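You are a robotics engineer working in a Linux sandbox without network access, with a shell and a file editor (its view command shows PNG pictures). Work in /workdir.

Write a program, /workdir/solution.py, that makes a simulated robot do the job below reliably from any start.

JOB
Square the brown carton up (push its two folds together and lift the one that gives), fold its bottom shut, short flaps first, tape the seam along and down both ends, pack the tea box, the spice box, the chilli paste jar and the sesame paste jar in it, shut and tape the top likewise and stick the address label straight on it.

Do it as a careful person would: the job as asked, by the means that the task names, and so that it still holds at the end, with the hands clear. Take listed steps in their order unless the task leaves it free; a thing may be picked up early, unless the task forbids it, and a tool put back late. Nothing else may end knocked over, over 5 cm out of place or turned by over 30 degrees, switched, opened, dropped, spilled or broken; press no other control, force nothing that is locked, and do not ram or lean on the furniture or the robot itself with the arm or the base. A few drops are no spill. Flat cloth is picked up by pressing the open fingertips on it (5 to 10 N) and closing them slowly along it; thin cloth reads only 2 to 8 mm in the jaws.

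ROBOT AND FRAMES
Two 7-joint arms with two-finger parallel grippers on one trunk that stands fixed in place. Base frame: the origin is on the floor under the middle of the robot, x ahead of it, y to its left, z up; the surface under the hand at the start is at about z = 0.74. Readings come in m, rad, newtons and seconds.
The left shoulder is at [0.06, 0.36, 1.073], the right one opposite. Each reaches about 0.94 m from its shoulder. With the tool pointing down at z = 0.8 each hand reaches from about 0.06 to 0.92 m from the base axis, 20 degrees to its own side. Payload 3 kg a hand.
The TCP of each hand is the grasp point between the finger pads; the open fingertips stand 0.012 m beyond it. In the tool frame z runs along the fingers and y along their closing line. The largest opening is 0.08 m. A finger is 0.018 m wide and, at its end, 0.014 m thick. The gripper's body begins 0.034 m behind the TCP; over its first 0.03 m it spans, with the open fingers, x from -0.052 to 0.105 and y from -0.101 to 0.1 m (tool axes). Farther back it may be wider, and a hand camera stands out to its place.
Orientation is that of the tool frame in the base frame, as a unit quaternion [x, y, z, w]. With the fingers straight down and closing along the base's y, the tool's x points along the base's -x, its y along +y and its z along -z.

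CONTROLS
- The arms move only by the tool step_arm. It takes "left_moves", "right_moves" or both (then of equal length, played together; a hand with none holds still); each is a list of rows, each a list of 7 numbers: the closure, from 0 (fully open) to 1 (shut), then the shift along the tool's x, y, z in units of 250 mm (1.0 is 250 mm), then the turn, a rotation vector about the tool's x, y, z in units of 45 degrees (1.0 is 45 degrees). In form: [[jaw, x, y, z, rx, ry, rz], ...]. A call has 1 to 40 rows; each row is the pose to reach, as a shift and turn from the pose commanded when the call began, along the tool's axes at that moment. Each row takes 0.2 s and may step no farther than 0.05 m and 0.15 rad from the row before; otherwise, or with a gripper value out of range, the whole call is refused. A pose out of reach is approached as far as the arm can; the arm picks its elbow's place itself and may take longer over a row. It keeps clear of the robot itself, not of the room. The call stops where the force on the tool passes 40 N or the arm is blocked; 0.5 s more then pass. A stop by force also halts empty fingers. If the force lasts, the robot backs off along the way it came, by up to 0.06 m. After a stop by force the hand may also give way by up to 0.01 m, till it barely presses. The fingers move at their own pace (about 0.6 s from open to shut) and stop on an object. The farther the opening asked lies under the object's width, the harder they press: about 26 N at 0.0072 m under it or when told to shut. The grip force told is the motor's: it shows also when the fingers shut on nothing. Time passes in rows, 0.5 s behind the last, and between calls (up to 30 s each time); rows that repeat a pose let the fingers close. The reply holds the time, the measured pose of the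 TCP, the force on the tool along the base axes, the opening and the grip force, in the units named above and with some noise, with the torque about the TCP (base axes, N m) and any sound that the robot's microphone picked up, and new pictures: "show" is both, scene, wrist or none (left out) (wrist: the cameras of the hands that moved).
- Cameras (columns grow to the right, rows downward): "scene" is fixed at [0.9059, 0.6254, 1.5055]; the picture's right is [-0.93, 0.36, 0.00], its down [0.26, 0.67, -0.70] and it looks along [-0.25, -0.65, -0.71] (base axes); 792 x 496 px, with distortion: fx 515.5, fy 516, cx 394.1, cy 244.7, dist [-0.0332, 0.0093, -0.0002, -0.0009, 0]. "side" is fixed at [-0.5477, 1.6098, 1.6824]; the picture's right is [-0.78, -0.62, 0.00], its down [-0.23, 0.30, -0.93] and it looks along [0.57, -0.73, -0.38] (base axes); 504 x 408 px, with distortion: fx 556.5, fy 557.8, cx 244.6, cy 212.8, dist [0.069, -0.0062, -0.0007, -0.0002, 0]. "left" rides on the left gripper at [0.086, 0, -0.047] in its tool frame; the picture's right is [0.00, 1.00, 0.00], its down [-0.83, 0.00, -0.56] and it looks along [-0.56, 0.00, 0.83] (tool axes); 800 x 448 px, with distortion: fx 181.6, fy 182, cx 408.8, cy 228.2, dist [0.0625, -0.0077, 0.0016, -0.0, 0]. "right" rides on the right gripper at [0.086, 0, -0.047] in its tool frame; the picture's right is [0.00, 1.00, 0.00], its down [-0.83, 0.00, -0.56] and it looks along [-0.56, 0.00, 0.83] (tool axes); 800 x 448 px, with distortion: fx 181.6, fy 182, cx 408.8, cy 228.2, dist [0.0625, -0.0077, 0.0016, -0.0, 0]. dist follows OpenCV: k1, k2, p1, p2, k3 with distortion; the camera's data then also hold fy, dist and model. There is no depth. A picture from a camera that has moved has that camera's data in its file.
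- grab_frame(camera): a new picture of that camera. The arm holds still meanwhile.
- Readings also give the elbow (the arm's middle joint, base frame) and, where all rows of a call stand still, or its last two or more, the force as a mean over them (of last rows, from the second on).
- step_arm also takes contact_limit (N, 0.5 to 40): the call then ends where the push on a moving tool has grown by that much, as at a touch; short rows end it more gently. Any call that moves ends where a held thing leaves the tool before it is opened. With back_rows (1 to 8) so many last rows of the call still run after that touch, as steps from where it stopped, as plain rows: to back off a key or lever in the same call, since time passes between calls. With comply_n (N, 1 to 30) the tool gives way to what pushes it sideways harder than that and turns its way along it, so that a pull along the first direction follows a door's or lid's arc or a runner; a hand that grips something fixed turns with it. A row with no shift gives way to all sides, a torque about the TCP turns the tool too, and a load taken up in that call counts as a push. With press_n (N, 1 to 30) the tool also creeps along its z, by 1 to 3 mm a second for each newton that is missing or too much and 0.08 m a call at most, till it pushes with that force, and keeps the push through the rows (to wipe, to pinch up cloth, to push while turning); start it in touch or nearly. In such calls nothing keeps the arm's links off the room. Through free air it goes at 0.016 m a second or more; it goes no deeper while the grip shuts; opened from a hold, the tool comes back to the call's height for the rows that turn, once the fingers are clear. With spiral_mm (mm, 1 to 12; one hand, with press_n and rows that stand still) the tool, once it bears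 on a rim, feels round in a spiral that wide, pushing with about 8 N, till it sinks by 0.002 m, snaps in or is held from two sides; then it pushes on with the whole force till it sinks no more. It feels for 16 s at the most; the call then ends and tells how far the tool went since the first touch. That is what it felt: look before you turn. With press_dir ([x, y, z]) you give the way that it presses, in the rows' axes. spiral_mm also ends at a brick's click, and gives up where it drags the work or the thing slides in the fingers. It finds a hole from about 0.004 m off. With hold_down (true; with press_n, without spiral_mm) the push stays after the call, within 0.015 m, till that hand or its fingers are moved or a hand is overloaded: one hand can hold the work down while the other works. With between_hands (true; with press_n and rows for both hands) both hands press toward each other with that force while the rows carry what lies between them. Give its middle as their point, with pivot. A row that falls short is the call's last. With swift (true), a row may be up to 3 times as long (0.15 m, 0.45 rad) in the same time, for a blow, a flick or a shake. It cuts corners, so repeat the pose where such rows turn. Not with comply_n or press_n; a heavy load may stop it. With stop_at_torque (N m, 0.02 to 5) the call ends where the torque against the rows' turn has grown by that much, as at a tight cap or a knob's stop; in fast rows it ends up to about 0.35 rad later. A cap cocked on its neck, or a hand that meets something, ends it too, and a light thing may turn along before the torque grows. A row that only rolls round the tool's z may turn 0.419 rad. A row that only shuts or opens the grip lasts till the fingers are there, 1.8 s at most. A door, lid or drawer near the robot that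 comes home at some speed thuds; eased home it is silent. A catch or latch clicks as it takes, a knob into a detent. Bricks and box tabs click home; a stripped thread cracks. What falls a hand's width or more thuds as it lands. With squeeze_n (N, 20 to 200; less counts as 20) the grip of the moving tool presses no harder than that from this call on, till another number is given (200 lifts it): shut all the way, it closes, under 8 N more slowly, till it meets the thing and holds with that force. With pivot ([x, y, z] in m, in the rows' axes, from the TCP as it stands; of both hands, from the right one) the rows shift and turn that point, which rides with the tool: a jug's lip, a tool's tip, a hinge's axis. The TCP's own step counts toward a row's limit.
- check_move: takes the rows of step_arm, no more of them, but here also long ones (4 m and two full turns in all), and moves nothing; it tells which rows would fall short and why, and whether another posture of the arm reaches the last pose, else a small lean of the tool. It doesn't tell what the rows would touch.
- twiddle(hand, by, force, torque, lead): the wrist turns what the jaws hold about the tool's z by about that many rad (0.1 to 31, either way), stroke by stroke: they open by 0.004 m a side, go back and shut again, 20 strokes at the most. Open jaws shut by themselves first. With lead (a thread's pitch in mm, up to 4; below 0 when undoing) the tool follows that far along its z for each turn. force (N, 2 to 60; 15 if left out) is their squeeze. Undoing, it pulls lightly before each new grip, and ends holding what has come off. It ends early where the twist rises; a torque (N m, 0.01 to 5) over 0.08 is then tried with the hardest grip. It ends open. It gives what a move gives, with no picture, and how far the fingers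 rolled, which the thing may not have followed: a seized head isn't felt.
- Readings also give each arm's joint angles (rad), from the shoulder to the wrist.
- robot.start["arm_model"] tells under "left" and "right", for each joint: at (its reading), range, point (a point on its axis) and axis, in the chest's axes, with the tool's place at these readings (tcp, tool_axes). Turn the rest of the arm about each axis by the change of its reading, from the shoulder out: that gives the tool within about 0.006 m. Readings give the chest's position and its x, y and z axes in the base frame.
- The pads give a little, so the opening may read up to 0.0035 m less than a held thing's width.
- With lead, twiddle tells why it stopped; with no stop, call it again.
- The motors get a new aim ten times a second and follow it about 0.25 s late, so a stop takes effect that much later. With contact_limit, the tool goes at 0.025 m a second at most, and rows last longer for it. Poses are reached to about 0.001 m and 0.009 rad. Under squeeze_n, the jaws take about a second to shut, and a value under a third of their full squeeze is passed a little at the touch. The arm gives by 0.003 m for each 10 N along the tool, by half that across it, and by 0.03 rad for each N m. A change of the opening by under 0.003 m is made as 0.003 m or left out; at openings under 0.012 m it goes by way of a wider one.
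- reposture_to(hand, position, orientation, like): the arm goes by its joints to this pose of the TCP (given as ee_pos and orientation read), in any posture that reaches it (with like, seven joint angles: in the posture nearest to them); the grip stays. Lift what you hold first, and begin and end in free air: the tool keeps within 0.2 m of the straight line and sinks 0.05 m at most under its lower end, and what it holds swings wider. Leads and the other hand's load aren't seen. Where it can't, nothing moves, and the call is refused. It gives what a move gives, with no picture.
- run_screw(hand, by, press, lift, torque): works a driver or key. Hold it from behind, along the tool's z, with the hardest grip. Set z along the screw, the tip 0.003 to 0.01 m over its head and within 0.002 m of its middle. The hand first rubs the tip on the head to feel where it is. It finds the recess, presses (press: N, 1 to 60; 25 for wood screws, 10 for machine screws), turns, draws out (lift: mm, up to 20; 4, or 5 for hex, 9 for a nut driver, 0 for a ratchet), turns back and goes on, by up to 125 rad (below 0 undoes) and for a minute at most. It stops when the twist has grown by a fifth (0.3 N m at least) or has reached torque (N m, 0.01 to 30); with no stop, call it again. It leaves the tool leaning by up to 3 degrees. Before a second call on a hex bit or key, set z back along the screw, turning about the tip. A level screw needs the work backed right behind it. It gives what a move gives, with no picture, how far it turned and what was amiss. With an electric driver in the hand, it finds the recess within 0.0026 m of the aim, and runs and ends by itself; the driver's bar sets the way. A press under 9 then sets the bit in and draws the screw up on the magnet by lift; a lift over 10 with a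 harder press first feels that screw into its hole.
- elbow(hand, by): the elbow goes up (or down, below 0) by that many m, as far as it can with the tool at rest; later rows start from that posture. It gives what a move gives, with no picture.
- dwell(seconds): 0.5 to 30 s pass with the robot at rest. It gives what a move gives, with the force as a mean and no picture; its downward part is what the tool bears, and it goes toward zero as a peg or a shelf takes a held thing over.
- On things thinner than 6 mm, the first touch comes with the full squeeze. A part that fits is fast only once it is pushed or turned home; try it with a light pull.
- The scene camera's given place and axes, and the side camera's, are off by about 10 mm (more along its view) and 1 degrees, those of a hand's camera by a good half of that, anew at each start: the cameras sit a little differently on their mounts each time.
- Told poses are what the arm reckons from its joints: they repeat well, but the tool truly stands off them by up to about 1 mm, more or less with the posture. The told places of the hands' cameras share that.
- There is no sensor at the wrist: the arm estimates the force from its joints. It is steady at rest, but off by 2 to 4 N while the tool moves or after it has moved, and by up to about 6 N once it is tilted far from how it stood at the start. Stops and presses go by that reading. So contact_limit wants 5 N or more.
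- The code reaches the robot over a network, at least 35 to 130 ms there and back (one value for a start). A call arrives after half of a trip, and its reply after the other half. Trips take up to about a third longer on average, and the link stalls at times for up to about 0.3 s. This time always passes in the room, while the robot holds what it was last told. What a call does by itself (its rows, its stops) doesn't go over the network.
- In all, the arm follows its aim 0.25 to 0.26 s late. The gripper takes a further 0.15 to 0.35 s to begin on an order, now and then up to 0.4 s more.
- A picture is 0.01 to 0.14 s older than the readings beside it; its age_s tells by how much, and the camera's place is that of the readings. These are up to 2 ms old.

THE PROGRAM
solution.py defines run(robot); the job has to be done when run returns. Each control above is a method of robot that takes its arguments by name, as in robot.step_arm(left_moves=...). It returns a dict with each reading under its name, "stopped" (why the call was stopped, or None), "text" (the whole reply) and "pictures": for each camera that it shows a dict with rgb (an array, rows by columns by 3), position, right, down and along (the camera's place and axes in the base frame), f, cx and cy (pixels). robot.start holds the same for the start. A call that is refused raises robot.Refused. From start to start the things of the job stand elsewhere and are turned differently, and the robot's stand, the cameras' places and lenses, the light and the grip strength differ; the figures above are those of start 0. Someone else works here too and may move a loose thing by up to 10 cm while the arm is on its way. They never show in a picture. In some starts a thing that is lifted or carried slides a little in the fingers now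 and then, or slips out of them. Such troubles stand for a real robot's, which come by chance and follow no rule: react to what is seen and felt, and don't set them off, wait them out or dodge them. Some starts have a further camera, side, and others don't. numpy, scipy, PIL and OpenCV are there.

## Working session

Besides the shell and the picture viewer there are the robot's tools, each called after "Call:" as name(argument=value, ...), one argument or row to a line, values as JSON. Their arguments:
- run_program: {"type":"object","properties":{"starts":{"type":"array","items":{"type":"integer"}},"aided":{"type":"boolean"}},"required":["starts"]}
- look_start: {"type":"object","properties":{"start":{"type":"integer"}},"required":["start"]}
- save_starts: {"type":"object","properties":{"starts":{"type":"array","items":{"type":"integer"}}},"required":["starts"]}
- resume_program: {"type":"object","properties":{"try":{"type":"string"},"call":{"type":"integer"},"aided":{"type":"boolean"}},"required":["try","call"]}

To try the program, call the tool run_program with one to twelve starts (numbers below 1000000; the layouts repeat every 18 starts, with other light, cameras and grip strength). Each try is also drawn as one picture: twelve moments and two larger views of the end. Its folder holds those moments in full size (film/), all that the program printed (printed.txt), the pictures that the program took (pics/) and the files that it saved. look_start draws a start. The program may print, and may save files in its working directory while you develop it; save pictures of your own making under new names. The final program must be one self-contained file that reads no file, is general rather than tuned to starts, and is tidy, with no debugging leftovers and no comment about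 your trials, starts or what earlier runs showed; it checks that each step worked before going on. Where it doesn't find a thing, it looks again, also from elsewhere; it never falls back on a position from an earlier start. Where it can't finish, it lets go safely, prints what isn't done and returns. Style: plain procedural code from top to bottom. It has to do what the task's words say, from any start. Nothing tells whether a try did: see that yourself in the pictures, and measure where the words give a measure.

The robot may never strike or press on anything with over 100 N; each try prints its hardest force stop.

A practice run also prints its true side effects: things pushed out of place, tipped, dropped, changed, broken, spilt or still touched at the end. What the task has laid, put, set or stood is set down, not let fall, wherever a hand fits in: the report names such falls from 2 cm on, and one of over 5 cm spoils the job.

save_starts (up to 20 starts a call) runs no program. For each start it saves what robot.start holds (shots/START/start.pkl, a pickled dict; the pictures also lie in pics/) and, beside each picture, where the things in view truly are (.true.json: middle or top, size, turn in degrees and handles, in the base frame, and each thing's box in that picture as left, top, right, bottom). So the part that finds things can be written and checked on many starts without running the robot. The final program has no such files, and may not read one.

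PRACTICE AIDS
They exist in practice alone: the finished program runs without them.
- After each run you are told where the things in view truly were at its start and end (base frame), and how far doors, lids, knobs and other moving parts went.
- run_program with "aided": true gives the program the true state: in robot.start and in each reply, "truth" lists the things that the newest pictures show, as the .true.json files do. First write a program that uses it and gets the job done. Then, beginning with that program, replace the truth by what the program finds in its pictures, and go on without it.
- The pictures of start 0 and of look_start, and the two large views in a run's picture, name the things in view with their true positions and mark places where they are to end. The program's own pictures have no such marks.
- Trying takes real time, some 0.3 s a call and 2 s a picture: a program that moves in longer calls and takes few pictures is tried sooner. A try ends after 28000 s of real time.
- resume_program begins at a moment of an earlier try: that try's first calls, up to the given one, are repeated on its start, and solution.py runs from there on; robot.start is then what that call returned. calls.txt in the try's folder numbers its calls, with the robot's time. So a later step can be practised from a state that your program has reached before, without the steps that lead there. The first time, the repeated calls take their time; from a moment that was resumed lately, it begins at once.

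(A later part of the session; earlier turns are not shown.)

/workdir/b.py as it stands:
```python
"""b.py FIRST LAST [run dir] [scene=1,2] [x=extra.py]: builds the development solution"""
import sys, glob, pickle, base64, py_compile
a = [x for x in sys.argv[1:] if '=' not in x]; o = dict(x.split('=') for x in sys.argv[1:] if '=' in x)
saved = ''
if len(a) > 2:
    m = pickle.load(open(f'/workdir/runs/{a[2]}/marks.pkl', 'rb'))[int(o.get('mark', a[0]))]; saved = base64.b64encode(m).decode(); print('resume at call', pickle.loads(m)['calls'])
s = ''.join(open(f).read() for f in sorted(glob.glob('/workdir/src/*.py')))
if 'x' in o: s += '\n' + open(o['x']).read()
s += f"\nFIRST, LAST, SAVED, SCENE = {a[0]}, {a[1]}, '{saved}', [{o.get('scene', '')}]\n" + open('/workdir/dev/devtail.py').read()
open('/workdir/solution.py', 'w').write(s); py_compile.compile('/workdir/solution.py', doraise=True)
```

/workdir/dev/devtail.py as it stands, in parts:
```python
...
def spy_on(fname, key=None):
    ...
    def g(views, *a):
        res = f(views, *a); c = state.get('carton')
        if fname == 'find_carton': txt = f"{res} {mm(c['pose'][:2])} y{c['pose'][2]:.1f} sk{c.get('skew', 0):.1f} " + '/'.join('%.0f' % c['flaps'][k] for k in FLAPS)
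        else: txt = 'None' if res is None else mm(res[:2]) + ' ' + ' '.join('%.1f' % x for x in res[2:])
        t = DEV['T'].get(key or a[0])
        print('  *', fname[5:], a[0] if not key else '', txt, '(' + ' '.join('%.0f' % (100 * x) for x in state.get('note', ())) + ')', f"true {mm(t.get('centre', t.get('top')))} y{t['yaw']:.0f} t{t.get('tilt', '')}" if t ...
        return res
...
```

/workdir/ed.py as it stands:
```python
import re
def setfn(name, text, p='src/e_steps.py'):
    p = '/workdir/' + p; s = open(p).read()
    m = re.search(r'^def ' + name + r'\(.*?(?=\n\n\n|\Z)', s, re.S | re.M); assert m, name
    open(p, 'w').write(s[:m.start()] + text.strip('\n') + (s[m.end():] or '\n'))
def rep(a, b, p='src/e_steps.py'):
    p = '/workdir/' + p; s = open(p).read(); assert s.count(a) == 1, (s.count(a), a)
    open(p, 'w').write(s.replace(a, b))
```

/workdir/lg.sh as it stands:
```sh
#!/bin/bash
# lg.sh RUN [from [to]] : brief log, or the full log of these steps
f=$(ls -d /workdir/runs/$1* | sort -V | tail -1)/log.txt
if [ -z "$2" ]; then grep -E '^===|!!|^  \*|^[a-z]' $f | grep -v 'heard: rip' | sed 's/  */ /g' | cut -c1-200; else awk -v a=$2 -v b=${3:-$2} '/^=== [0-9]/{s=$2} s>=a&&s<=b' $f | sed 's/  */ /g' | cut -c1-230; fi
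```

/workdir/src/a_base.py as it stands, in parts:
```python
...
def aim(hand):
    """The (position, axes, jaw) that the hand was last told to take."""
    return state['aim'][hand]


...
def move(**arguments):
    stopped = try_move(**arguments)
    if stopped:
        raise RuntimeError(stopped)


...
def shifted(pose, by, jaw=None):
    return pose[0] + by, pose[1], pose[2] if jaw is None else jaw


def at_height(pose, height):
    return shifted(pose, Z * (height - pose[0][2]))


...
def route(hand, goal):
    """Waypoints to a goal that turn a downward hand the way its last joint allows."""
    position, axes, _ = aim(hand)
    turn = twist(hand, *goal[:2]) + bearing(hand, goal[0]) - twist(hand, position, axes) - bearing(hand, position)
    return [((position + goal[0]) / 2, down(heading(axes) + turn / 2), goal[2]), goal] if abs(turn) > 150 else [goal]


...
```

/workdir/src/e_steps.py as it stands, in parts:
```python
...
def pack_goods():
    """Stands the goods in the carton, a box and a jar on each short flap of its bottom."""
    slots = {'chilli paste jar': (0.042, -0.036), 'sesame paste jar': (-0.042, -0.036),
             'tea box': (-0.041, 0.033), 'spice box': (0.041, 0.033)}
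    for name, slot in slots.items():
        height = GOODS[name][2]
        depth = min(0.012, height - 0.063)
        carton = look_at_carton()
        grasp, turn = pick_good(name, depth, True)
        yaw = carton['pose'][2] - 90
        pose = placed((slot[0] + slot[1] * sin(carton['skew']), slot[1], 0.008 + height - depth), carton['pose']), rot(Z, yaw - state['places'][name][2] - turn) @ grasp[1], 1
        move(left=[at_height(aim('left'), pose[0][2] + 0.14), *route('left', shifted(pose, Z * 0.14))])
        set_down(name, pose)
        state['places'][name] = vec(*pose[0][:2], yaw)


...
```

View /workdir/runs/037_start27/film.png

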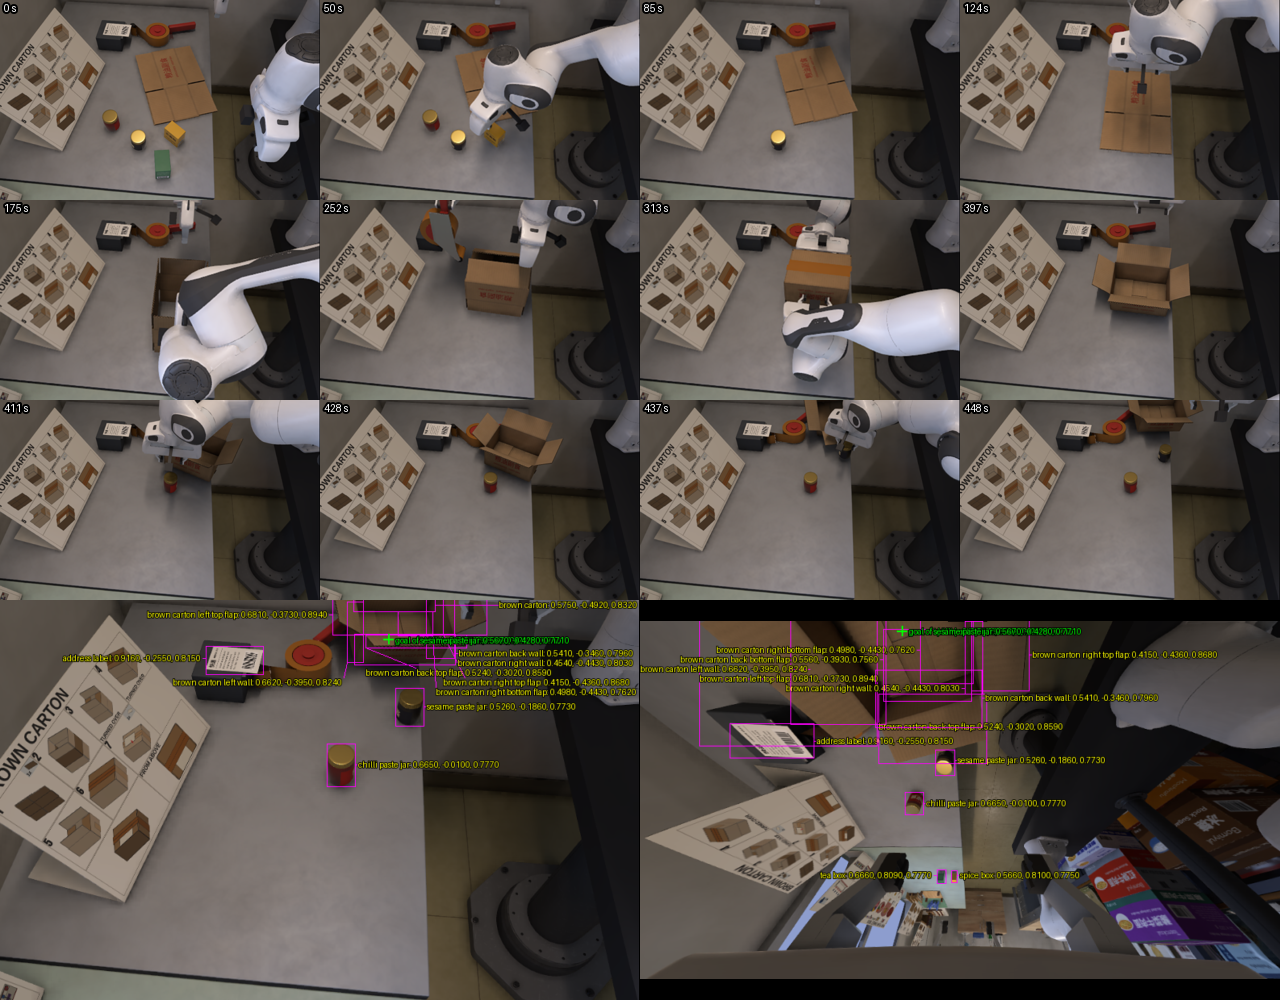

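```bash
cd /workdir && cat src/c_see.py src/d_things.py
```

```text
# ---------------------------------------------------------------- finding things

# Ranges of log(red / green), log(green / blue) and brightness, all relative to the grey table top.
# Overexposed pixels count as brightness 8.
COLOURS = {
    'brown': ((0.13, 0.33), (0.19, 0.50), (0.25, 9)),
    'green': ((-2, -0.17), (0.07, 2), (0, 9)),
    'yellow': ((0.14, 0.36), (0.58, 3), (0.4, 9)),
    'gold': ((-0.08, 0.19), (0.20, 0.80), (0.6, 9)),
    'glare': ((-0.15, 0.2), (-0.15, 0.8), (7, 9)),
    'red': ((0.45, 3), (-0.3, 0.4), (0.2, 9)),
    'orange': ((0.29, 0.56), (0.42, 1.2), (0.2, 9)),
    'reddish': ((0.22, 3), (-0.3, 3), (0.2, 9)),
    'yellowish': ((-0.08, 3), (0.19, 3), (0.2, 9)),
    'black': ((-0.2, 0.25), (-0.3, 0.3), (-1, 0.6)),
    'white': ((-0.05, 0.09), (-0.04, 0.13), (1.35, 9)),
    'table': ((-0.18, 0.09), (-0.15, 0.14), (0.45, 9)),
}


def balance(views):
    """Takes each camera's colour cast and brightness from the grey table ahead of the robot."""
    state['grey'] = {}
    for hand in HANDS:
        pixels = np.vstack([view['rgb'][draw(view, [block((0.55, -0.4, TABLE), (0.75, 0.2, TABLE))]) & view['clear']]
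                            for view in views if view['hand'] == hand]) + 1.0
        pixels = pixels[np.ptp(pixels, axis=1) < 0.3 * pixels.max(1)]
        state['grey'][hand] = np.median(pixels / pixels[:, 1:2], 0) * np.median(pixels[:, 1])


def likeness(view, colours):
    """For each pixel, from 0 to 1, how well it fits any of the named colours."""
    if colours not in view:
        image = cv2.GaussianBlur(np.float32(view['rgb'] / state['grey'][view['hand']]), (0, 0), 0.7) + 0.04
        brightness = np.where(view['rgb'][..., 1] > 228, 8, image.max(2))
        values = np.log(image[..., 0] / image[..., 1]), np.log(image[..., 1] / image[..., 2]), brightness
        view[colours] = np.max([np.min([np.clip(0.5 + np.minimum(value - low, high - value) / soft, 0, 1)
                                        for value, (low, high), soft in zip(values, COLOURS[name], (0.06, 0.1, 0.3))], 0)
                                for name in colours.split()], 0)
    return view[colours]


def agreement(views, colours, points):
    """The mean likeness of a grid of points over the views that see them."""
    total = sum(sample(view, likeness(view, colours) * view['clear'], points) for view in views)
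    return (total + 0.03) / (sum(sample(view, view['clear'], points) for view in views) + 0.1)


def level_grid(xs, ys, height):
    return np.stack([*np.meshgrid(xs, ys, indexing='ij'), np.full((len(xs), len(ys)), height)], -1)


def placed(points, pose):
    """Points of a thing that stands on the table at pose (x, y, yaw)."""
    return np.asarray(points) @ rot(Z, pose[2]).T + vec(pose[0], pose[1], TABLE)


def search(views, probes, around, reach, yaws, step=0.004):
    """The pose within reach at which every probe (colours, points of the thing) shows its colours, and its score."""
    margin = int(max(np.linalg.norm(points[:, :2], axis=1).max() for _, points in probes) / step) + 2
    xs, ys = (around[i] + step * np.arange(-int(reach / step) - margin, int(reach / step) + margin + 1) for i in (0, 1))
    layers = {(colours, height): agreement(views, colours, level_grid(xs, ys, TABLE + height))
              for colours, points in probes for height in set(points[:, 2].round(3))}
    size, best = len(xs) - 2 * margin, (None, -1)
    for yaw in yaws:
        score = 1
        for colours, points in probes:
            cells = np.rint(points @ rot(Z, yaw).T / step).astype(int) + margin
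            score = score * sum(layers[colours, height][i:i + size, j:j + size]
                                for (i, j, _), height in zip(cells, points[:, 2].round(3))) / len(points)
        score = cv2.GaussianBlur(score, (0, 0), 1) ** (1 / len(probes))
        if score.max() > best[1]:
            i, j = np.unravel_index(score.argmax(), score.shape)
            best = vec(xs[i + margin], ys[j + margin], yaw), score.max()
    return best


def find_outline(view, solids, colours, span):
    """Follows the solids' outline and looks up to span pixels across it for the edge at which the colours end.

    Returns the edge points as rows (two corner numbers, share between them, normal, pixel) and how many were tried.
    """
    corners, spots, first = project(view, np.vstack(solids)), [], 0
    for solid in solids:
        hull = first + cv2.convexHull(np.float32(corners[first:first + len(solid)]), returnPoints=False)[:, 0]
        for i, j in zip(hull, np.roll(hull, -1)):
            length = np.linalg.norm(corners[j] - corners[i])
            if 0.7 < length < 1500:
                count = int(length / 4) + 1
                spots += [(i, j, (k + 0.5) / count, *((corners[j] - corners[i])[::-1] * [1, -1] / length)) for k in range(count)]
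        first += len(solid)
    if not spots:
        return np.zeros((0, 7)), 0
    spots = np.array(spots)
    middle = corners[spots[:, 0].astype(int)] * (1 - spots[:, 2:3]) + corners[spots[:, 1].astype(int)] * spots[:, 2:3]
    offsets = np.arange(-span - 4, span + 4.1, 0.5)
    line = np.float32(np.clip(middle[:, None] + offsets[:, None] * spots[:, None, 3:5], -9, 9999))
    covered, clear, like, rgb = (cv2.remap(np.float32(image), line[..., 0], line[..., 1], cv2.INTER_LINEAR)
                                 for image in (draw(view, solids), view['clear'], likeness(view, colours), view['rgb']))
    tried = (covered[:, (offsets >= 2.5) & (offsets <= 4)].max(1) < 0.5) & (clear[:, abs(offsets) < 5].min(1) > 0.9)
    ends = cv2.filter2D(like, -1, np.array([[1] * 6 + [0] * 5 + [-1] * 6]) / 6)
    slope = np.linalg.norm(cv2.filter2D(rgb, -1, np.array([[1, 2, 2, 0, -2, -2, -1]]) / 5), axis=2)
    peak = (slope >= np.roll(slope, 1, 1)) & (slope > np.roll(slope, -1, 1)) & (abs(offsets) <= span) & (ends > 0.35)
    score = peak * ends * np.sqrt(slope) / (1 + (offsets / span) ** 2)
    found = np.flatnonzero(tried & (score.max(1) > 0))
    best = score[found].argmax(1)
    before, at, after = (slope[found, best + k] for k in (-1, 0, 1))
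    shift = offsets[best] + 0.25 * (before - after) / (before - 2 * at + after - 1e-9)
    return np.column_stack([spots[found], middle[found] + shift[:, None] * spots[found, 3:5]]), tried.sum()


def fit(views, shape, colours, guess, spread, spans=(10, 6, 3, 3)):
    """Adjusts the values given to shape() till its outline lies on the edges seen.

    Returns the values and the share of the outline that the pictures confirm.
    """
    guess, spread, change, share = vec(*guess), vec(*spread), np.zeros(len(guess)), 0
    for span in spans:
        edges = [find_outline(view, shape(guess + change * spread), colours, span) for view in views]

        def misses(trial):
            points, gaps = np.vstack(shape(guess + trial * spread)), []
            for view, (edge, _) in zip(views, edges):
                a, b = project(view, points)[edge[:, :2].T.astype(int)]
                gaps.append(((a + (b - a) * edge[:, 2:3] - edge[:, 5:]) * edge[:, 3:5]).sum(1))
            gaps = np.concatenate(gaps) * 3 / span
            return np.concatenate([trial, np.sign(gaps) * np.sqrt(np.log1p(gaps ** 2)) * span / 3])

        result = least_squares(misses, change, max_nfev=15)
        change = result.x
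        share = (abs(result.fun[len(guess):]) < 1.27).sum() / max(20, sum(tried for _, tried in edges))
    return guess + change * spread, share


# Goods: length, width (across which they are gripped), height, and the colours of body, top and outline.
GOODS = {
    'tea box': (0.070, 0.048, 0.075, 'green', 'green', 'green'),
    'spice box': (0.062, 0.040, 0.070, 'yellow', 'yellow', 'yellowish'),
    'chilli paste jar': (0.054, 0.054, 0.074, 'red', 'gold glare', 'reddish yellowish glare'),
    'sesame paste jar': (0.052, 0.052, 0.066, 'black', 'gold glare', 'black yellowish glare'),
}


def good_solid(name):
    length, width, height = GOODS[name][:3]
    if length == width:
        return drum(0, 0, width / 2, 0, height)
    return block((-length / 2, -width / 2, 0), (length / 2, width / 2, height))


def find_good(views, name, around, reach):
    """Pose of one of the goods, its length along the yaw, or None."""
    length, width, height, body, top, outline = GOODS[name]
    solid = good_solid(name)
    probes = [(top, solid[1::2] * [0.75, 0.75, 1]), (body, solid[1::2] * [0.7, 0.7, 0.15])]
    pose, score = search(views, probes, around, reach, [0] if length == width else range(0, 180, 10), 0.003)
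    pose, share = fit(views, lambda values: [placed(solid, values)], outline, pose, (0.02, 0.02, 20), (8, 5, 3, 3))
    state['note'] = score, share
    return pose if score > 0.3 and share > 0.35 else None


def find_flat(views, around, reach):
    """Pose of the flat carton's middle; at yaw 0 its bottom flaps point at the robot."""
    inside = level_grid(np.linspace(-0.118, 0.118, 6), np.linspace(-0.173, 0.173, 8), 0.01).reshape(-1, 3)
    pose, score = search(views, [('brown', inside)], around, reach, range(-90, 90, 3))
    writing = level_grid(np.linspace(-0.02, 0.03, 20), np.linspace(-0.13, -0.02, 40), 0.0125)
    redness = [1 - agreement(views, 'brown', placed(writing, pose + [0, 0, turn])).mean() for turn in (0, 180)]
    pose[2] = wrap(pose[2] + 180 * np.argmax(redness))
    sheets = [block((-0.126, -0.03, 0), (0.126, 0.18, 0.0033)), block((-0.122, -0.18, 0.003), (0.122, -0.03, 0.006)),
              block((-0.122, 0.03, 0.007), (0.122, 0.18, 0.009)), block((-0.126, -0.18, 0.009), (0.126, 0.03, 0.0125))]
    pose, share = fit(views, lambda values: [placed(sheet, values) for sheet in sheets], 'brown', pose, (0.02, 0.02, 10))
    state['note'] = score, share, *redness
    return pose if score > 0.6 and share > 0.4 else None


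# The tape gun's handle and roll, as it lies on its side.
GUN = [np.vstack([block((-0.151, -0.028, 0.016), (-0.03, -0.006, 0.042)), block((-0.151, -0.025, 0.013), (-0.03, -0.009, 0.045))]),
       drum(0.037, 0.0095, 0.0538, 0.004, 0.054)]


def find_gun(views, around, reach):
    """Pose of the tape gun lying on its side, its roller toward the yaw."""
    probes = [('red', level_grid(np.linspace(-0.145, -0.045, 8), [-0.022, -0.012], 0.035).reshape(-1, 3)),
              ('orange', drum(0.037, 0.01, 0.047, 0.05, 0.05))]
    pose, score = search(views, probes, around, reach, range(-180, 180, 3))
    pose, share = fit(views, lambda values: [placed(part, values) for part in GUN], 'reddish yellowish', pose, (0.02, 0.02, 10))
    state['note'] = score, share
    return pose if score > 0.4 and share > 0.35 else None


def find_label(views, around, reach):
    """Pose of the label on its feeder; the end that overhangs points against the yaw."""
    probes = [('white', level_grid(np.linspace(-0.052, 0.052, 7), [-0.033, 0, 0.033], 0.075).reshape(-1, 3)),
              ('black', level_grid(np.linspace(-0.02, 0.075, 5), [-0.052, 0.052], 0.06).reshape(-1, 3))]
    pose, score = search(views, probes, around, reach, range(-180, 180, 5), 0.003)
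    sheet = block((-0.057, -0.038, 0.075), (0.057, 0.038, 0.075))[::2]
    pose, share = fit(views, lambda values: [placed(sheet, values)], 'white', pose, (0.02, 0.02, 10), (6, 4, 3))
    feeder = block((-0.033, -0.06, 0), (0.085, 0.06, 0.074))
    edges = [sum(len(find_outline(view, [placed(feeder, pose + [0, 0, turn])], 'black', 2)[0]) for view in views)
             for turn in (0, 180)]
    pose[2] = wrap(pose[2] + 180 * np.argmax(edges))
    state['note'] = score, share
    return pose if score > 0.4 and share > 0.35 else None


def find_table_edge(views, y):
    """The x at which the table begins, near this y."""
    xs = np.arange(0.2, 0.75, 0.004)
    share = agreement(views, 'table', level_grid(xs, y + np.arange(-0.3, 0.3, 0.004), TABLE)).mean(1)
    rise = np.convolve(share, [1] * 4 + [0.0] + [-1] * 4, 'same') + np.convolve(share, [0.3] * 12 + [0] + [-0.3] * 12, 'same')
    return xs[12 + rise[12:-12].argmax()]


def find_tube(views, around):
    """Pose of the wall that the opened carton lies on, and the angle to which its short walls are raised."""
    def shape(values):
        lower, upper = vec(0, 0, 0.0017), vec(0, -0.152 * cos(values[3]), 0.0017 + 0.152 * sin(values[3]))
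        long, short = block((-0.126, -0.105, -0.0017), (0.126, 0.105, 0.0017)), block((-0.122, -0.108, 0), (0.122, 0.108, 0))
        return [placed(part, values) for part in (long + lower, long + upper, np.vstack([short + lower, short + upper]))]

    fits = []
    for raised in (85, 60, 35, 8):
        corners = np.vstack(shape((0, 0, 0, raised))[:2])[::2] - Z * TABLE
        pose, _ = search(views, [('brown', 0.9 * corners + 0.1 * corners.mean(0))], around, 0.12, around[2] + np.arange(-30, 31, 5))
        fits.append(fit(views, shape, 'brown', (*pose, raised), (0.03, 0.03, 10, 20), (14, 10, 6, 3, 3)))
        if fits[-1][1] > 0.8:
            break
    values, share = max(fits, key=lambda entry: entry[1])
    state['note'] = (share,)
    return values if share > 0.5 else None


# Half the carton's length and width, from its middle to the middle of a wall.
LONG, SHORT = 0.1065, 0.0765
FLAPS = {'left': Y, 'right': -Y, 'far': X, 'near': -X}


def hinge(flap):
    """Distance of an upper flap's hinge from the standing carton's axis, and its height over the table."""
    long_flap = state['carton']['lengthwise'] == (flap in HANDS)
    return (SHORT if long_flap else LONG), state['carton']['middle'] + (0.051 if long_flap else 0.047)


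def carton_panels(values):
    """The standing carton's solids for (x, y, yaw, skew, sway of the flaps it stands on, four upper flap angles)."""
    middle, half = state['carton']['middle'], vec(hinge('far')[0], hinge('left')[0]) + 0.0015
    solids = [block((*-half, middle - 0.05), (*half, middle + 0.048))]
    for (flap, outward), angle in zip(FLAPS.items(), values[5:]):
        distance, height = hinge(flap)
        panels = [(height, Z * cos(angle) - outward * sin(angle))]
        if middle > 0.1:
            panels.append((2 * middle - height, unit(abs(outward) * sin(values[4]) * (distance == SHORT) - Z)))
        for level, along in panels:
            across, width = np.cross(outward, Z), LONG + SHORT - distance - 0.003
            solids.append(outward * distance + Z * level + block((0, -width, -0.0017), (0.075, width, 0.0017))
                          @ [along, across, np.cross(along, across)])
    return [placed(solid + np.outer(solid[:, 1], X) * sin(values[3]), values) for solid in solids]


def find_carton(views):
    """Updates what is known of the standing carton and returns it, or None if it doesn't look as expected."""
    carton = state['carton']
    angles = [carton['flaps'][flap] for flap in FLAPS]
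    spread, spans = (0.02, 0.02, 8, 3, 3, *[15] * 4), (12, 8, 5, 3, 3)
    values, share = fit(views, carton_panels, 'brown orange', (*carton['pose'], 0, 0, *angles), spread, spans)
    if share < 0.8:
        corners = np.vstack([0.85 * solid + 0.15 * solid.mean(0) for solid in carton_panels((0, 0, 0, 0, 0, *angles))])
        corners[:, 2] = (corners[:, 2] - TABLE).round(2)
        pose, _ = search(views, [('brown orange', corners)], carton['pose'], 0.13, carton['pose'][2] + np.arange(-40, 41, 5))
        values, share = max((values, share), fit(views, carton_panels, 'brown orange', (*pose, 0, 0, *angles), spread, spans),
                            key=lambda entry: entry[1])
    state['note'] = (share, values[4] / 100)
    if share < 0.55:
        return None
    carton.update(pose=values[:3], skew=values[3], flaps=dict(zip(FLAPS, values[5:])))
    return carton
```

```bash
cd /workdir && python3 - <<'E'
from ed import *
rep("move(left=[at_height(aim('left'), pose[0][2] + 0.14), *route('left', shifted(pose, Z * 0.14))])","move(left=[at_height(aim('left'), pose[0][2] + 0.17), *route('left', shifted(pose, Z * 0.17))])")
rep('''txt = f"{res} {mm''','''txt = f"{res is not None} {mm''','dev/devtail.py')
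E
python3 b.py 14 19 037_start27 scene=14,15,16,17
```

```text
resume at call 146
```

Call:
resume_program(
  try="037_start27",
  call=146,
  aided=true,
)

```text
start 27: the program ran to its end; ended at 632 s after 92 calls; force stops 0; side effects: none; picture: runs/038_start27/film.png
truly, at the start (base frame, m): brown carton middle [0.627, 0.03, 0.742], turned -71.0 degrees; tea box middle [0.671, 0.327, 0.777], turned -81.0 degrees; brown carton inside top [0.585, 0.015, 0.818], turned -71.0 degrees; spice box middle [0.637, 0.213, 0.775], turned 142.0 degrees; chilli paste jar middle [0.866, 0.182, 0.777], turned -15.0 degrees; sesame paste jar middle [0.759, 0.247, 0.773], turned 84.0 degrees; address label middle [0.916, -0.255, 0.815], turned -91.0 degrees; brown carton back bottom flap middle [0.592, -0.141, 0.751], turned to 0.0 degrees (shut 90.0, open 0.0); brown carton back wall middle [0.676, -0.112, 0.751], turned to 178.0 degrees (shut 90.0, open 0.0); brown carton front bottom flap middle [0.543, 0.001, 0.742], turned to 0.0 degrees (shut 90.0, open 0.0); brown carton left bottom flap middle [0.537, 0.03, 0.748], turned to 0.0 degrees (shut 90.0, open 0.0); red tape gun middle [0.709, -0.31, 0.769], turned 17.0 degrees; brown carton left wall middle [0.617, 0.058, 0.748], turned to 2.0 degrees (shut 90.0, open 0.0); brown carton back top flap middle [0.76, -0.083, 0.751], turned to 0.0 degrees (shut 90.0, open 0.0); brown carton front top flap middle [0.711, 0.059, 0.742], turned to 0.0 degrees (shut 90.0, open 0.0); brown carton left top flap middle [0.698, 0.086, 0.748], turned to 0.0 degrees (shut 90.0, open 0.0)
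truly, at the end (base frame, m): brown carton middle [0.6, -0.046, 0.792], turned 177.0 degrees; address label middle [0.916, -0.255, 0.815], turned -91.0 degrees; brown carton back top flap middle [0.602, 0.07, 0.843], turned to 90.3 degrees (shut 90.0, open 0.0); brown carton front top flap middle [0.602, -0.008, 0.843], turned to 90.3 degrees (shut 90.0, open 0.0); brown carton right top flap middle [0.533, 0.036, 0.839], turned to 90.0 degrees (shut 90.0, open 0.0); brown carton back wall middle [0.604, 0.108, 0.792], turned to 91.9 degrees (shut 90.0, open 0.0); brown carton left top flap middle [0.67, 0.026, 0.839], turned to 90.0 degrees (shut 90.0, open 0.0); brown carton right wall middle [0.495, 0.037, 0.792], turned to 88.1 degrees (shut 90.0, open 0.0); brown carton left wall middle [0.709, 0.025, 0.792], turned to 88.1 degrees (shut 90.0, open 0.0); brown carton back bottom flap middle [0.602, 0.07, 0.742], turned to 90.0 degrees (shut 90.0, open 0.0); brown carton front bottom flap middle [0.602, -0.008, 0.742], turned to 90.0 degrees (shut 90.0, open 0.0); brown carton left bottom flap middle [0.67, 0.026, 0.745], turned to 89.7 degrees (shut 90.0, open 0.0); red tape gun middle [0.709, -0.306, 0.769], turned 19.0 degrees
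truly, parts that move: brown carton back bottom flap turns from 90 (shut) to 0 (open) degrees: 0 at the start, 0 to 90.3 on the way, 90 at the end; brown carton back wall turns from 90 (shut) to 0 (open) degrees: 178 at the start, 91.9 to 178 on the way, 91.9 at the end; brown carton front bottom flap turns from 90 (shut) to 0 (open) degrees: 0 at the start, 0 to 90.3 on the way, 90 at the end; brown carton left bottom flap turns from 90 (shut) to 0 (open) degrees: 0 at the start, 0 to 90 on the way, 89.7 at the end; brown carton left wall turns from 90 (shut) to 0 (open) degrees: 2 at the start, 2 to 88.1 on the way, 88.1 at the end; brown carton back top flap turns from 90 (shut) to 0 (open) degrees: 0 at the start, -100.3 to 90.3 on the way, 90.3 at the end; brown carton front top flap turns from 90 (shut) to 0 (open) degrees: 0 at the start, -100.6 to 90.3 on the way, 90.3 at the end; brown carton left top flap turns from 90 (shut) to 0 (open) degrees: 0 at the start, -101.1 to 102.5 on the way, 90 at the end
```

```bash
cd /workdir && ./lg.sh 038 14 19 | sed 's/ b:[0-9./]*//; s/ t90//'
```

```text
=== 14 pack the goods t=387.4
[147] l:606,180,1043 F0,-3,0 w80 r:607,-121,1042 F-1,2,1 w80 |C624,-49,792 y177 I628,28,748 w88 t:-53/-53/-53/-53
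 * carton True 626,27 y-3.2 sk-1.0 -53/-54/-52/-54 (91 0) true 628,28,748 y177 t 88 t:-53/-53/-53/-53
[148] l:666,703,943 F2,-2,-0 w72 |C624,-49,792 y177 I628,28,748 w88 t:-53/-53/-53/-53
[149] l:666,704,864 F1,-1,-0 w80 |C624,-49,792 y177 I628,28,748 w88 t:-53/-53/-53/-53
 * good chilli paste jar 667,703 -28.8 (56 82) true 667,703,777 y-45 t0 
[150] l:668,702,850 F1,-1,1 w72 |C624,-49,792 y177 I628,28,748 w88 t:-53/-53/-53/-53
[151] l:668,703,803 F1,-2,1 w72 |C624,-49,792 y177 I628,28,748 w88 t:-53/-53/-53/-53
[152] l:668,703,804 F1,-1,1 w53 |C624,-49,792 y177 I628,28,748 w88 t:-53/-53/-53/-53
[153] l:667,702,903 F1,-2,-2 w53 |C624,-49,792 y177 I628,28,748 w88 t:-53/-53/-53/-53
[154] l:669,-12,981 e2,-1,-0 F-0,-2,-2 w53 |C624,-49,792 y177 I628,28,748 w88 t:-53/-53/-53/-53
[155] l:669,-12,826 e2,-1,-0 F1,-2,2 w53 |C624,-49,792 y176 I628,28,748 w88 t:-53/-53/-57/.
[156] l:670,-12,812 e3,-1,1 F2,-1,1 w53 |C624,-49,792 y176 I629,28,748 w88 t:-53/./-78/.
[157] l:669,-11,910 e2,-0,-1 F1,-0,0 w62 |C624,-49,792 y176 I629,28,748 w88 t:-53/-53/-54/-53
[158] l:608,177,1042 F1,-3,-0 w80 r:606,-122,1042 F-0,1,0 w80 |C624,-49,792 y176 I629,28,748 w88 t:-53/-53/-54/-53
 * carton True 626,28 y-3.4 sk-1.2 -53/-54/-51/-54 (91 0) true 629,28,748 y176 t 88 t:-53/-53/-54/-53
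[159] l:567,704,942 F2,-1,0 w69 |C624,-49,792 y176 I629,28,748 w88 t:-53/-53/-54/-53
[160] l:566,703,865 F0,-1,2 w80 |C624,-49,792 y176 I629,28,748 w88 t:-53/-53/-54/-53
 * good sesame paste jar 567,703 -34.3 (53 76) true 566,704,773 y82 t0 
[161] l:567,703,850 F-0,-1,0 w69 |C624,-49,792 y176 I629,28,748 w88 t:-53/-53/-54/-53
[162] l:566,703,804 F1,-1,0 w69 |C624,-49,792 y176 I629,28,748 w88 t:-53/-53/-54/-53
[163] l:566,703,803 F2,-0,0 w50 |C624,-49,792 y176 I629,28,748 w88 t:-53/-53/-54/-53
[164] l:567,702,903 F0,-2,-2 w50 |C624,-49,792 y176 I629,28,748 w88 t:-53/-53/-54/-53
[165] l:582,-5,980 F2,-2,-1 w50 |C624,-49,792 y176 I629,28,748 w88 t:-53/-53/-54/-53
[166] l:582,-6,825 F1,-2,-1 w50 |C624,-49,792 y176 I629,28,748 w88 t:-53/-53/./-58
[167] l:582,-6,811 F2,-2,0 w50 !!stopped in row 3 (left hand): the force on the tool changed by as much as was asked; the commanded pose now lies on the row's line, as far along as th |C624,-49,792 y176 I629,28,748 w88
[168] l:581,-6,910 F1,-1,0 w59 |C624,-49,792 y176 I629,28,748 w88 t:-53/-53/-54/-54
[169] l:604,178,1043 e-2,1,-0 F1,-2,0 w80 r:606,-123,1043 F-1,1,0 w80 |C624,-49,792 y176 I629,28,748 w88 t:-53/-53/-54/-54
 * carton True 626,27 y-3.3 sk-1.0 -52/-54/-52/-54 (91 0) true 629,28,748 y176 t 88 t:-53/-53/-54/-54
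[170] l:668,808,941 F1,-2,0 w66 |C624,-49,792 y176 I629,28,748 w88 t:-53/-53/-54/-54
[171] l:668,808,863 e1,-1,-2 F0,-1,0 w80 |C624,-49,792 y176 I629,28,748 w88 t:-53/-53/-54/-54
 * good tea box 667,808 90.1 (85 81) true 666,809,777 y-90 t0 
[172] l:668,808,850 F1,-3,-1 w66 |C624,-49,792 y176 I629,28,748 w88 t:-53/-53/-54/-54
[173] l:667,808,803 F2,-2,1 w66 |C624,-49,792 y176 I629,28,748 w88 t:-53/-53/-54/-54
[174] l:667,809,803 F2,-2,0 w47 |C624,-49,792 y176 I629,28,748 w88 t:-53/-53/-54/-54
[175] l:667,808,903 F1,-1,-2 w47 |C624,-49,792 y176 I629,28,748 w88 t:-53/-53/-54/-54
[176] l:588,62,977 e1,-1,-4 F0,-0,-2 w47 |C624,-49,792 y176 I629,28,748 w88 t:-53/-53/-54/-54
[177] l:587,63,822 e1,-0,-4 F2,-2,1 w47 |C624,-49,792 y176 I629,28,748 w88 t:-53/-62/./-58
[178] l:587,62,814 e0,-1,3 F-0,-2,4 w47 !!stopped in row 3 (left hand): the force on the tool changed by as much as was asked; the commanded pose now lies on the row's line, as far along as th |C624,-49,792 y176 I629,28,748 w8
[179] l:586,64,913 e-1,2,-1 F0,-1,-0 w56 |C624,-49,792 y176 I629,28,748 w88 t:-53/-53/-54/-54
[180] l:603,180,1041 e-3,3,-2 F1,-1,1 w80 r:606,-122,1043 F-1,2,0 w80 |C624,-49,792 y176 I629,28,748 w88 t:-53/-53/-54/-54
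 * carton True 626,28 y-3.2 sk-1.0 -53/-54/-52/-53 (92 -0) true 629,28,748 y176 t 88 t:-53/-53/-54/-54
[181] l:567,809,940 F3,-2,1 w58 |C624,-49,792 y176 I629,28,748 w88 t:-53/-53/-54/-54
[182] l:567,808,865 F0,-3,-1 w80 |C624,-49,792 y176 I629,28,748 w88 t:-53/-53/-54/-54
 * good spice box 567,809 90.2 (67 86) true 566,810,775 y90 t0 
[183] l:568,809,850 F-0,-2,1 w58 |C624,-49,792 y176 I629,28,748 w88 t:-53/-53/-54/-54
[184] l:567,809,803 F2,-2,1 w58 |C624,-49,792 y176 I629,28,748 w88 t:-53/-53/-54/-54
[185] l:567,809,804 F2,-3,1 w39 |C624,-49,792 y176 I629,28,748 w88 t:-53/-53/-54/-54
[186] l:567,809,903 F0,-2,-0 w39 |C624,-49,792 y176 I629,28,748 w88 t:-53/-53/-54/-54
[187] l:669,59,982 F2,-1,-1 w39 |C624,-49,792 y176 I629,28,748 w88 t:-53/-53/-54/-54
[188] l:669,58,827 F0,-1,1 w39 |C624,-49,792 y176 I629,28,748 w88 t:-53/-59/-54/.
[189] l:670,58,815 e1,-0,4 F2,-1,5 w39 |C624,-49,792 y176 I629,28,748 w88 t:./-69/-72/.
[190] l:669,59,912 F1,-2,0 w48 |C624,-49,792 y176 I629,28,748 w88 t:-53/-53/-54/-54
=== 15 fold the top's short flaps t=490.2
[191] l:607,178,1044 F1,-2,-0 w80 r:607,-122,1042 F0,1,0 w80 |C624,-49,792 y176 I629,28,748 w88 t:-53/-53/-54/-54
 * carton True 626,28 y-3.3 sk-1.0 -53/-54/-52/-54 (91 -0) true 629,28,748 y176 t 88 t:-53/-53/-54/-54
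[192] l:809,18,965 F1,-1,1 w0 r:435,39,966 F1,0,2 w0 |C624,-49,792 y176 I629,28,748 w88 t:-53/-53/-54/-54
[193] l:689,23,851 e-3,-1,6 F-7,-1,14 w0 r:558,32,848 e0,0,2 F2,0,4 w0 |C600,-47,792 y176 I606,30,748 w88 t:-53/-53/102/97
[194] l:716,23,909 F2,-1,-0 w0 r:533,33,908 F1,0,1 w0 |C600,-47,792 y176 I606,30,748 w88 t:-53/-53/56/51
[195] l:716,23,955 F0,-1,-2 w0 r:534,33,957 F1,1,0 w0 |C600,-47,792 y176 I606,30,748 w88 t:-53/-53/56/51
=== 16 raise the top's long flaps t=507.1
[196] l:606,178,1043 F2,-3,-0 w80 r:606,-122,1044 F0,2,-0 w80 |C600,-47,792 y176 I606,30,748 w88 t:-53/-53/56/51
 * carton True 603,29 y-4.0 sk-1.5 -54/-54/56/55 (94 -0) true 606,30,748 y176 t 88 t:-53/-53/56/51
[197] l:614,191,965 F0,-3,-0 w40 r:592,-131,965 F-2,2,0 w0 |C600,-47,792 y176 I606,30,748 w88 t:-53/-53/56/51
[198] l:609,119,915 F1,-1,0 w0 r:598,-59,916 F-1,-3,0 w0 |C600,-47,792 y176 I606,30,748 w88 t:2/2/56/50
[199] l:611,147,905 F2,-4,-0 w0 r:596,-86,905 F-1,2,2 w0 |C600,-47,792 y176 I606,30,748 w88 t:-16/-16/56/50
[200] l:611,147,955 F0,-4,-2 w0 r:596,-87,955 F-1,2,0 w0 |C600,-47,792 y176 I606,30,748 w88 t:-16/-16/56/50
=== 17 fold the top's long flaps t=523.2
[201] l:583,180,1043 F2,-2,-0 w80 r:583,-120,1043 F-0,2,2 w80 |C600,-47,792 y176 w88 t:-16/-16/56/50
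 * carton True 603,30 y-4.1 sk-2.1 -16/-16/55/57 (92 -0) true 606,30,748 y176 t 88 t:-16/-16/56/50
[202] l:605,64,952 F1,-3,-0 w80 r:592,-110,957 F-1,1,0 w80 |C600,-47,792 y176 w88 t:-16/-16/56/50
[203] l:604,64,853 e-0,0,2 F0,-1,5 w79 r:594,-100,919 F-2,2,1 w80 |C599,-46,792 y177 w88 t:-16/-16/90/90
[204] r:600,-10,859 e0,1,3 F-0,2,8 w80 |C599,-46,792 y177 w88 t:90/-16/90/90
[205] l:612,160,919 F1,-3,-0 w80 r:601,-10,859 e1,0,3 F-1,2,8 w80 |C599,-46,792 y177 w88 t:90/-16/90/90
[206] l:605,69,859 e-0,-2,3 F-1,-5,5 w80 r:600,-10,859 e1,0,3 F-0,2,9 w80 |C599,-46,792 y177 w88 t:90/90/90/90
[207] l:608,98,893 F-1,-4,-2 w80 r:598,-39,892 F-2,3,1 w80 |C599,-46,792 y177 w88 t:48/43/88/88
[208] l:607,98,956 F-2,-5,-2 w80 r:598,-39,956 F-2,1,1 w80 |C599,-46,792 y177 w88 t:48/43/88/88
=== 18 tape the top t=549.6
[209] l:583,180,1043 F2,-2,-0 w80 r:582,-120,1042 F0,2,0 w80 |C599,-46,792 y177 w88 t:48/43/88/88
[210] reposture_to l:583,180,1043 F2,-2,0 w80 
 * carton True 601,31 y-3.4 sk-1.7 44/50/82/84 (90 -0) true 606,30,748 y176 t 88 t:48/43/88/88
[211] r:644,-349,911 F0,2,0 w80 |C599,-46,792 y177 w88 t:48/43/88/88
 * gun 707,-307 18.4 (88 88) true 708,-308,769 y18 t0 
[212] r:665,-339,821 e0,0,2 F0,1,1 w48 
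[213] r:665,-340,769 F1,1,2 w48 
[214] r:665,-340,769 F1,0,1 w22 
[215] r:664,-340,919 F1,1,-4 w22 
[216] l:632,229,1106 F0,-3,-1 w80 r:678,25,1129 F-1,1,-3 w22 
[217] l:632,229,1106 F1,-3,-1 w80 |C599,-46,792 y177 w88 t:48/43/88/88
[218] l:497,148,1106 F-0,-2,-1 w80 |C599,-46,792 y177 w88 t:48/43/88/88
gun in hand [-0.1 1.3 6.9] 0.63
[219] l:529,35,932 F0,-2,-0 w52 r:769,20,1078 F-1,3,-3 w22 
[220] l:530,35,857 e-0,-0,5 F1,-4,14 w50 r:781,19,979 F-1,2,-2 w22 
[221] l:530,35,857 e-0,-0,5 F1,-3,14 w50 r:768,19,980 F2,2,-3 w22 !!heard: rip 
[222] l:530,35,857 e-0,-0,5 F2,-3,14 w50 r:686,24,1045 F-0,1,1 w22 !!heard: snap, rip, rip, rip 
[223] l:604,112,862 F0,-4,-1 w60 
[224] l:605,113,826 e-1,0,3 F-3,-3,8 w61 
[225] l:605,113,826 e-1,-0,3 F-2,-3,8 w61 r:465,36,1048 e0,-1,2 F1,2,2 w22 !!heard: rip, rip, rip, rip 
[226] l:605,113,826 e-1,-0,3 F-2,-3,8 w61 r:337,44,969 F-1,1,-3 w22 q0.1,-0.1,0.9,2.8,2.8,1.0,-0.8 el66,-297,1393 
[227] l:605,113,826 e-1,-0,3 F-3,-3,8 w61 r:337,45,919 F-4,0,-1 w22 q0.0,0.1,0.8,2.7,2.8,1.0,-1.0 el151,-298,1381 
[228] l:606,113,826 e0,0,3 F1,-4,7 w61 r:414,41,976 e-4,1,2 F-12,1,5 w23 !!heard: snap 
[229] l:606,113,826 e0,0,3 F1,-4,8 w61 r:364,42,1076 F-2,2,-4 w22 
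[230] l:604,193,942 F-1,-5,-1 w60 
[231] r:476,-112,1096 F0,1,-2 w22 
[232] r:664,-339,820 F-0,1,-4 w22 
[233] r:664,-339,772 F-0,1,-2 w22 q-0.2,0.7,0.2,2.2,-0.0,-0.1,-0.4 el315,-399,1273 
[234] r:664,-340,820 F0,1,1 w48 
[235] r:664,-340,965 F0,0,-0 w48 
=== 19 look t=622.1
[236] l:580,180,1042 F0,-2,-0 w80 r:580,-119,1043 F-2,2,1 w80 |C600,-46,792 y177 w88 t:90/90/90/90
[237] reposture_to l:580,180,1042 F2,-3,0 w80 
[238] reposture_to r:580,-119,1043 F-0,1,-0 w80 
 * carton True 602,31 y-3.1 sk-1.5 84/83/84/84 (91 0) true 606,30,748 y176 t 88 t:90/90/90/90
=== END 631.5
```

```bash
cd /workdir && grep -h "heard" runs/036_start19/log.txt runs/036_start27/log.txt | cut -c1-200; ls runs/038_start27/pics | tail -8; ls runs/038_start27/film; cat off.py; cat mont.py
```

```text
[99]  l:495,24,931 e-0,-1,5 F-0,3,16 w51 r:652,27,1118 F-1,-1,2 w22 !!heard: rip, rip, rip |C565,-51,866 y1 t90 I563,26,911 w87 b:90/90/90/90 t:2/./0/.
[102]  l:564,109,900 e-0,0,4 F3,5,13 w61 r:430,24,1121 F-1,-2,2 w22 !!heard: rip, rip, rip, rip |C565,-50,866 y1 t90 I563,27,911 w87 b:90/90/90/90 t:./1/./.
[105]  l:567,110,900 e2,2,4 F8,2,10 w61 r:381,23,1048 F-11,-3,-1 w22 !!heard: snap |C573,-48,866 y3 t90 I568,29,911 w87 b:90/90/90/90 t:./1/./.
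[100]  l:565,34,931 e0,-0,5 F-0,-2,11 w51 r:720,22,1118 e-0,1,2 F0,3,2 w22 !!heard: rip, rip |C627,-45,866 y-4 t90 I632,32,911 w88 b:90/90/90/90 t:1/./0/.
[103]  l:641,111,900 e-0,-0,4 F-4,-6,9 w61 r:499,40,1122 e0,1,2 F1,2,0 w22 !!heard: rip, rip, rip, rip |C627,-45,866 y-4 t90 I632,32,911 w88 b:90/90/90/90 t:./2/./.
[106]  l:642,111,900 e1,-0,4 F0,-5,6 w61 r:450,43,1051 e-2,1,4 F-6,4,-0 w22 !!heard: snap |C631,-44,866 y-3 t90 I635,32,911 w88 b:90/90/90/90 t:./1/./.
257_left.json
257_left.png
258_left.json
258_left.png
278_left.json
278_left.png
278_right.json
278_right.png
00_297s.png
01_396s.png
02_409s.png
03_425s.png
04_447s.png
05_461s.png
06_486s.png
07_507s.png
08_528s.png
09_540s.png
10_550s.png
11_632s.png
import glob, json, pickle, time, sys, os
from PIL import Image
for f in sorted(glob.glob('/workdir/src/[a-e]_*.py')): exec(compile(open(f).read(), f, 'exec'))
np.set_printoptions(precision=4, suppress=True, linewidth=200)
def pic(path):
    c = json.load(open(path.replace('.png', '.json'))); c['rgb'] = np.array(Image.open(path).convert('RGB')); return c
def survey_views(s):
    d = f'/workdir/runs/026_start{s}'
    out = pickle.load(open(d + '/o.pkl', 'rb'))
    state['mount'] = {h: np.zeros(6) for h in HANDS}
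    views = []; T = {}
    for f, (tr, poses) in zip(sorted(glob.glob(d + '/pics/*_left.png')), out):
        r = {'pictures': {h: pic(f.replace('left', h)) for h in HANDS}}
        for h in HANDS: r.update({h + '_ee_pos': poses[h][0], h + '_orientation': Rotation.from_matrix(poses[h][1]).as_quat(), h + '_width': .08})
        state['reply'] = r; views += take_views(HANDS)
        T.update({t['name']: t for t in tr})
    return views, T
STARTS = [18, 19, 20, 21, 25, 27, 28, 30, 31, 32, 33, 35]
def save(ims, cols, name='a.jpg', sc=1):
    ims = [np.uint8(np.clip(i if i.ndim == 3 else np.dstack([i] * 3), 0, 255)) for i in ims]
    if sc != 1: ims = [cv2.resize(i, None, fx=sc, fy=sc, interpolation=cv2.INTER_AREA if sc < 1 else cv2.INTER_CUBIC) for i in ims]
    h = max(i.shape[0] for i in ims); w = max(i.shape[1] for i in ims)
    W = np.zeros((h * ((len(ims) + cols - 1) // cols), w * cols, 3), 'uint8')
    for k, i in enumerate(ims): W[h * (k // cols):h * (k // cols) + i.shape[0], w * (k % cols):w * (k % cols) + i.shape[1]] = i
    Image.fromarray(W).save('/workdir/pics/' + name, quality=88); print(W.shape)
def overlay(view, solids, colours, span=4, pad=25, size=400):
    e, n = find_outline(view, solids, colours, span)
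    p = project(view, np.vstack(solids)); lo = np.clip(p.min(0) - pad, 0, [790, 440]).astype(int); hi = np.clip(p.max(0) + pad, lo + 8, [800, 448]).astype(int)
    k = size / max(hi - lo)
    im = cv2.resize(np.uint8(255 * (view['rgb'][lo[1]:hi[1], lo[0]:hi[0]] / 255) ** .75 * (.6 + .4 * view['clear'][lo[1]:hi[1], lo[0]:hi[0], None])), None, fx=k, fy=k, interpolation=cv2.INTER_CUBIC)
    f = lambda q: np.int32((q - lo + .5) * k)
    for s in solids: cv2.polylines(im, [cv2.convexHull(f(project(view, s)))], True, (0, 255, 255), 1)
    for q in e[:, 5:]: cv2.circle(im, tuple(map(int, f(q))), 2, (255, 0, 255), -1)
    return im
def ready(s):
    views, T = survey_views(s); state['mount'] = pickle.load(open('/workdir/mounts.pkl', 'rb'))[s]; views = views[2:]
    for v in views: update_view(v)
    balance(views)
    from truth import truth
    return views, {**truth(s % 18), **T}
def tp(t, dy=0): return vec(*t['centre'][:2], t['yaw'] + dy)
def abv(v, p):
    c = sample(v, v['rgb'], np.array([[p]]))[0, 0]; i = c / state['grey'][v['hand']] + .04
    return '%d,%d,%d=%.2f %.2f %.1f' % (*c, np.log(i[0] / i[1]), np.log(i[1] / i[2]), i.max())
def at_call(run, *calls):
    """views of these calls of a run; state is that of the last one"""
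    d = sorted(glob.glob(f'/workdir/runs/{run}*'))[-1]; R = pickle.load(open(d + '/replies.pkl', 'rb')); views = []
    for n in calls:
        r, s = R[n]; state.update(pickle.loads(s)); hands = [h for h in HANDS if h in r['pictures']]
        for h in hands:
            k = [m for m in sorted(R) if h in R[m][0]['pictures']]; fs = sorted(glob.glob(f'{d}/pics/*_{h}.png'), key=lambda f: int(os.path.basename(f).split('_')[0]))[-len(k):]
            r['pictures'][h]['rgb'] = np.array(Image.open(fs[k.index(n)]).convert('RGB'))
        state['reply'] = r; views += take_views(hands)
    return views
def true(name): return next((t for t in state['reply'].get('truth', []) if t['name'] == name), None)
import sys
from PIL import Image, ImageDraw
# usage: mont.py out cols scale [crop=l,t,r,b] files...
out,cols,sc=sys.argv[1],int(sys.argv[2]),float(sys.argv[3])
import os
if os.path.exists('/workdir/pics/'+out): os.remove('/workdir/pics/'+out)
crop=None; ims=[]; gam=1
import numpy as np
for a in sys.argv[4:]:
    if a.startswith('crop='):
        crop=None if a=='crop=' else tuple(map(int,a[5:].split(','))); continue
    if a.startswith('gam='): gam=float(a[4:]); continue
    im=Image.open(a).convert('RGB')
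    if gam!=1: im=Image.fromarray((255*(np.array(im)/255.)**gam).astype('uint8'))
    if crop: im=im.crop(crop)
    im=im.resize((int(im.width*sc),int(im.height*sc)),Image.LANCZOS)
    ImageDraw.Draw(im).text((3,3),'/'.join(x for x in a.split('/')[-3:] if x not in('pics','film')).replace('.png',''),fill='yellow')
    ims.append(im)
w=max(i.width for i in ims);h=max(i.height for i in ims)
W=Image.new('RGB',(w*cols,h*((len(ims)+cols-1)//cols)))
for k,i in enumerate(ims): W.paste(i,(w*(k%cols),h*(k//cols)))
W.save('/workdir/pics/'+out,quality=88); print(W.size)
```

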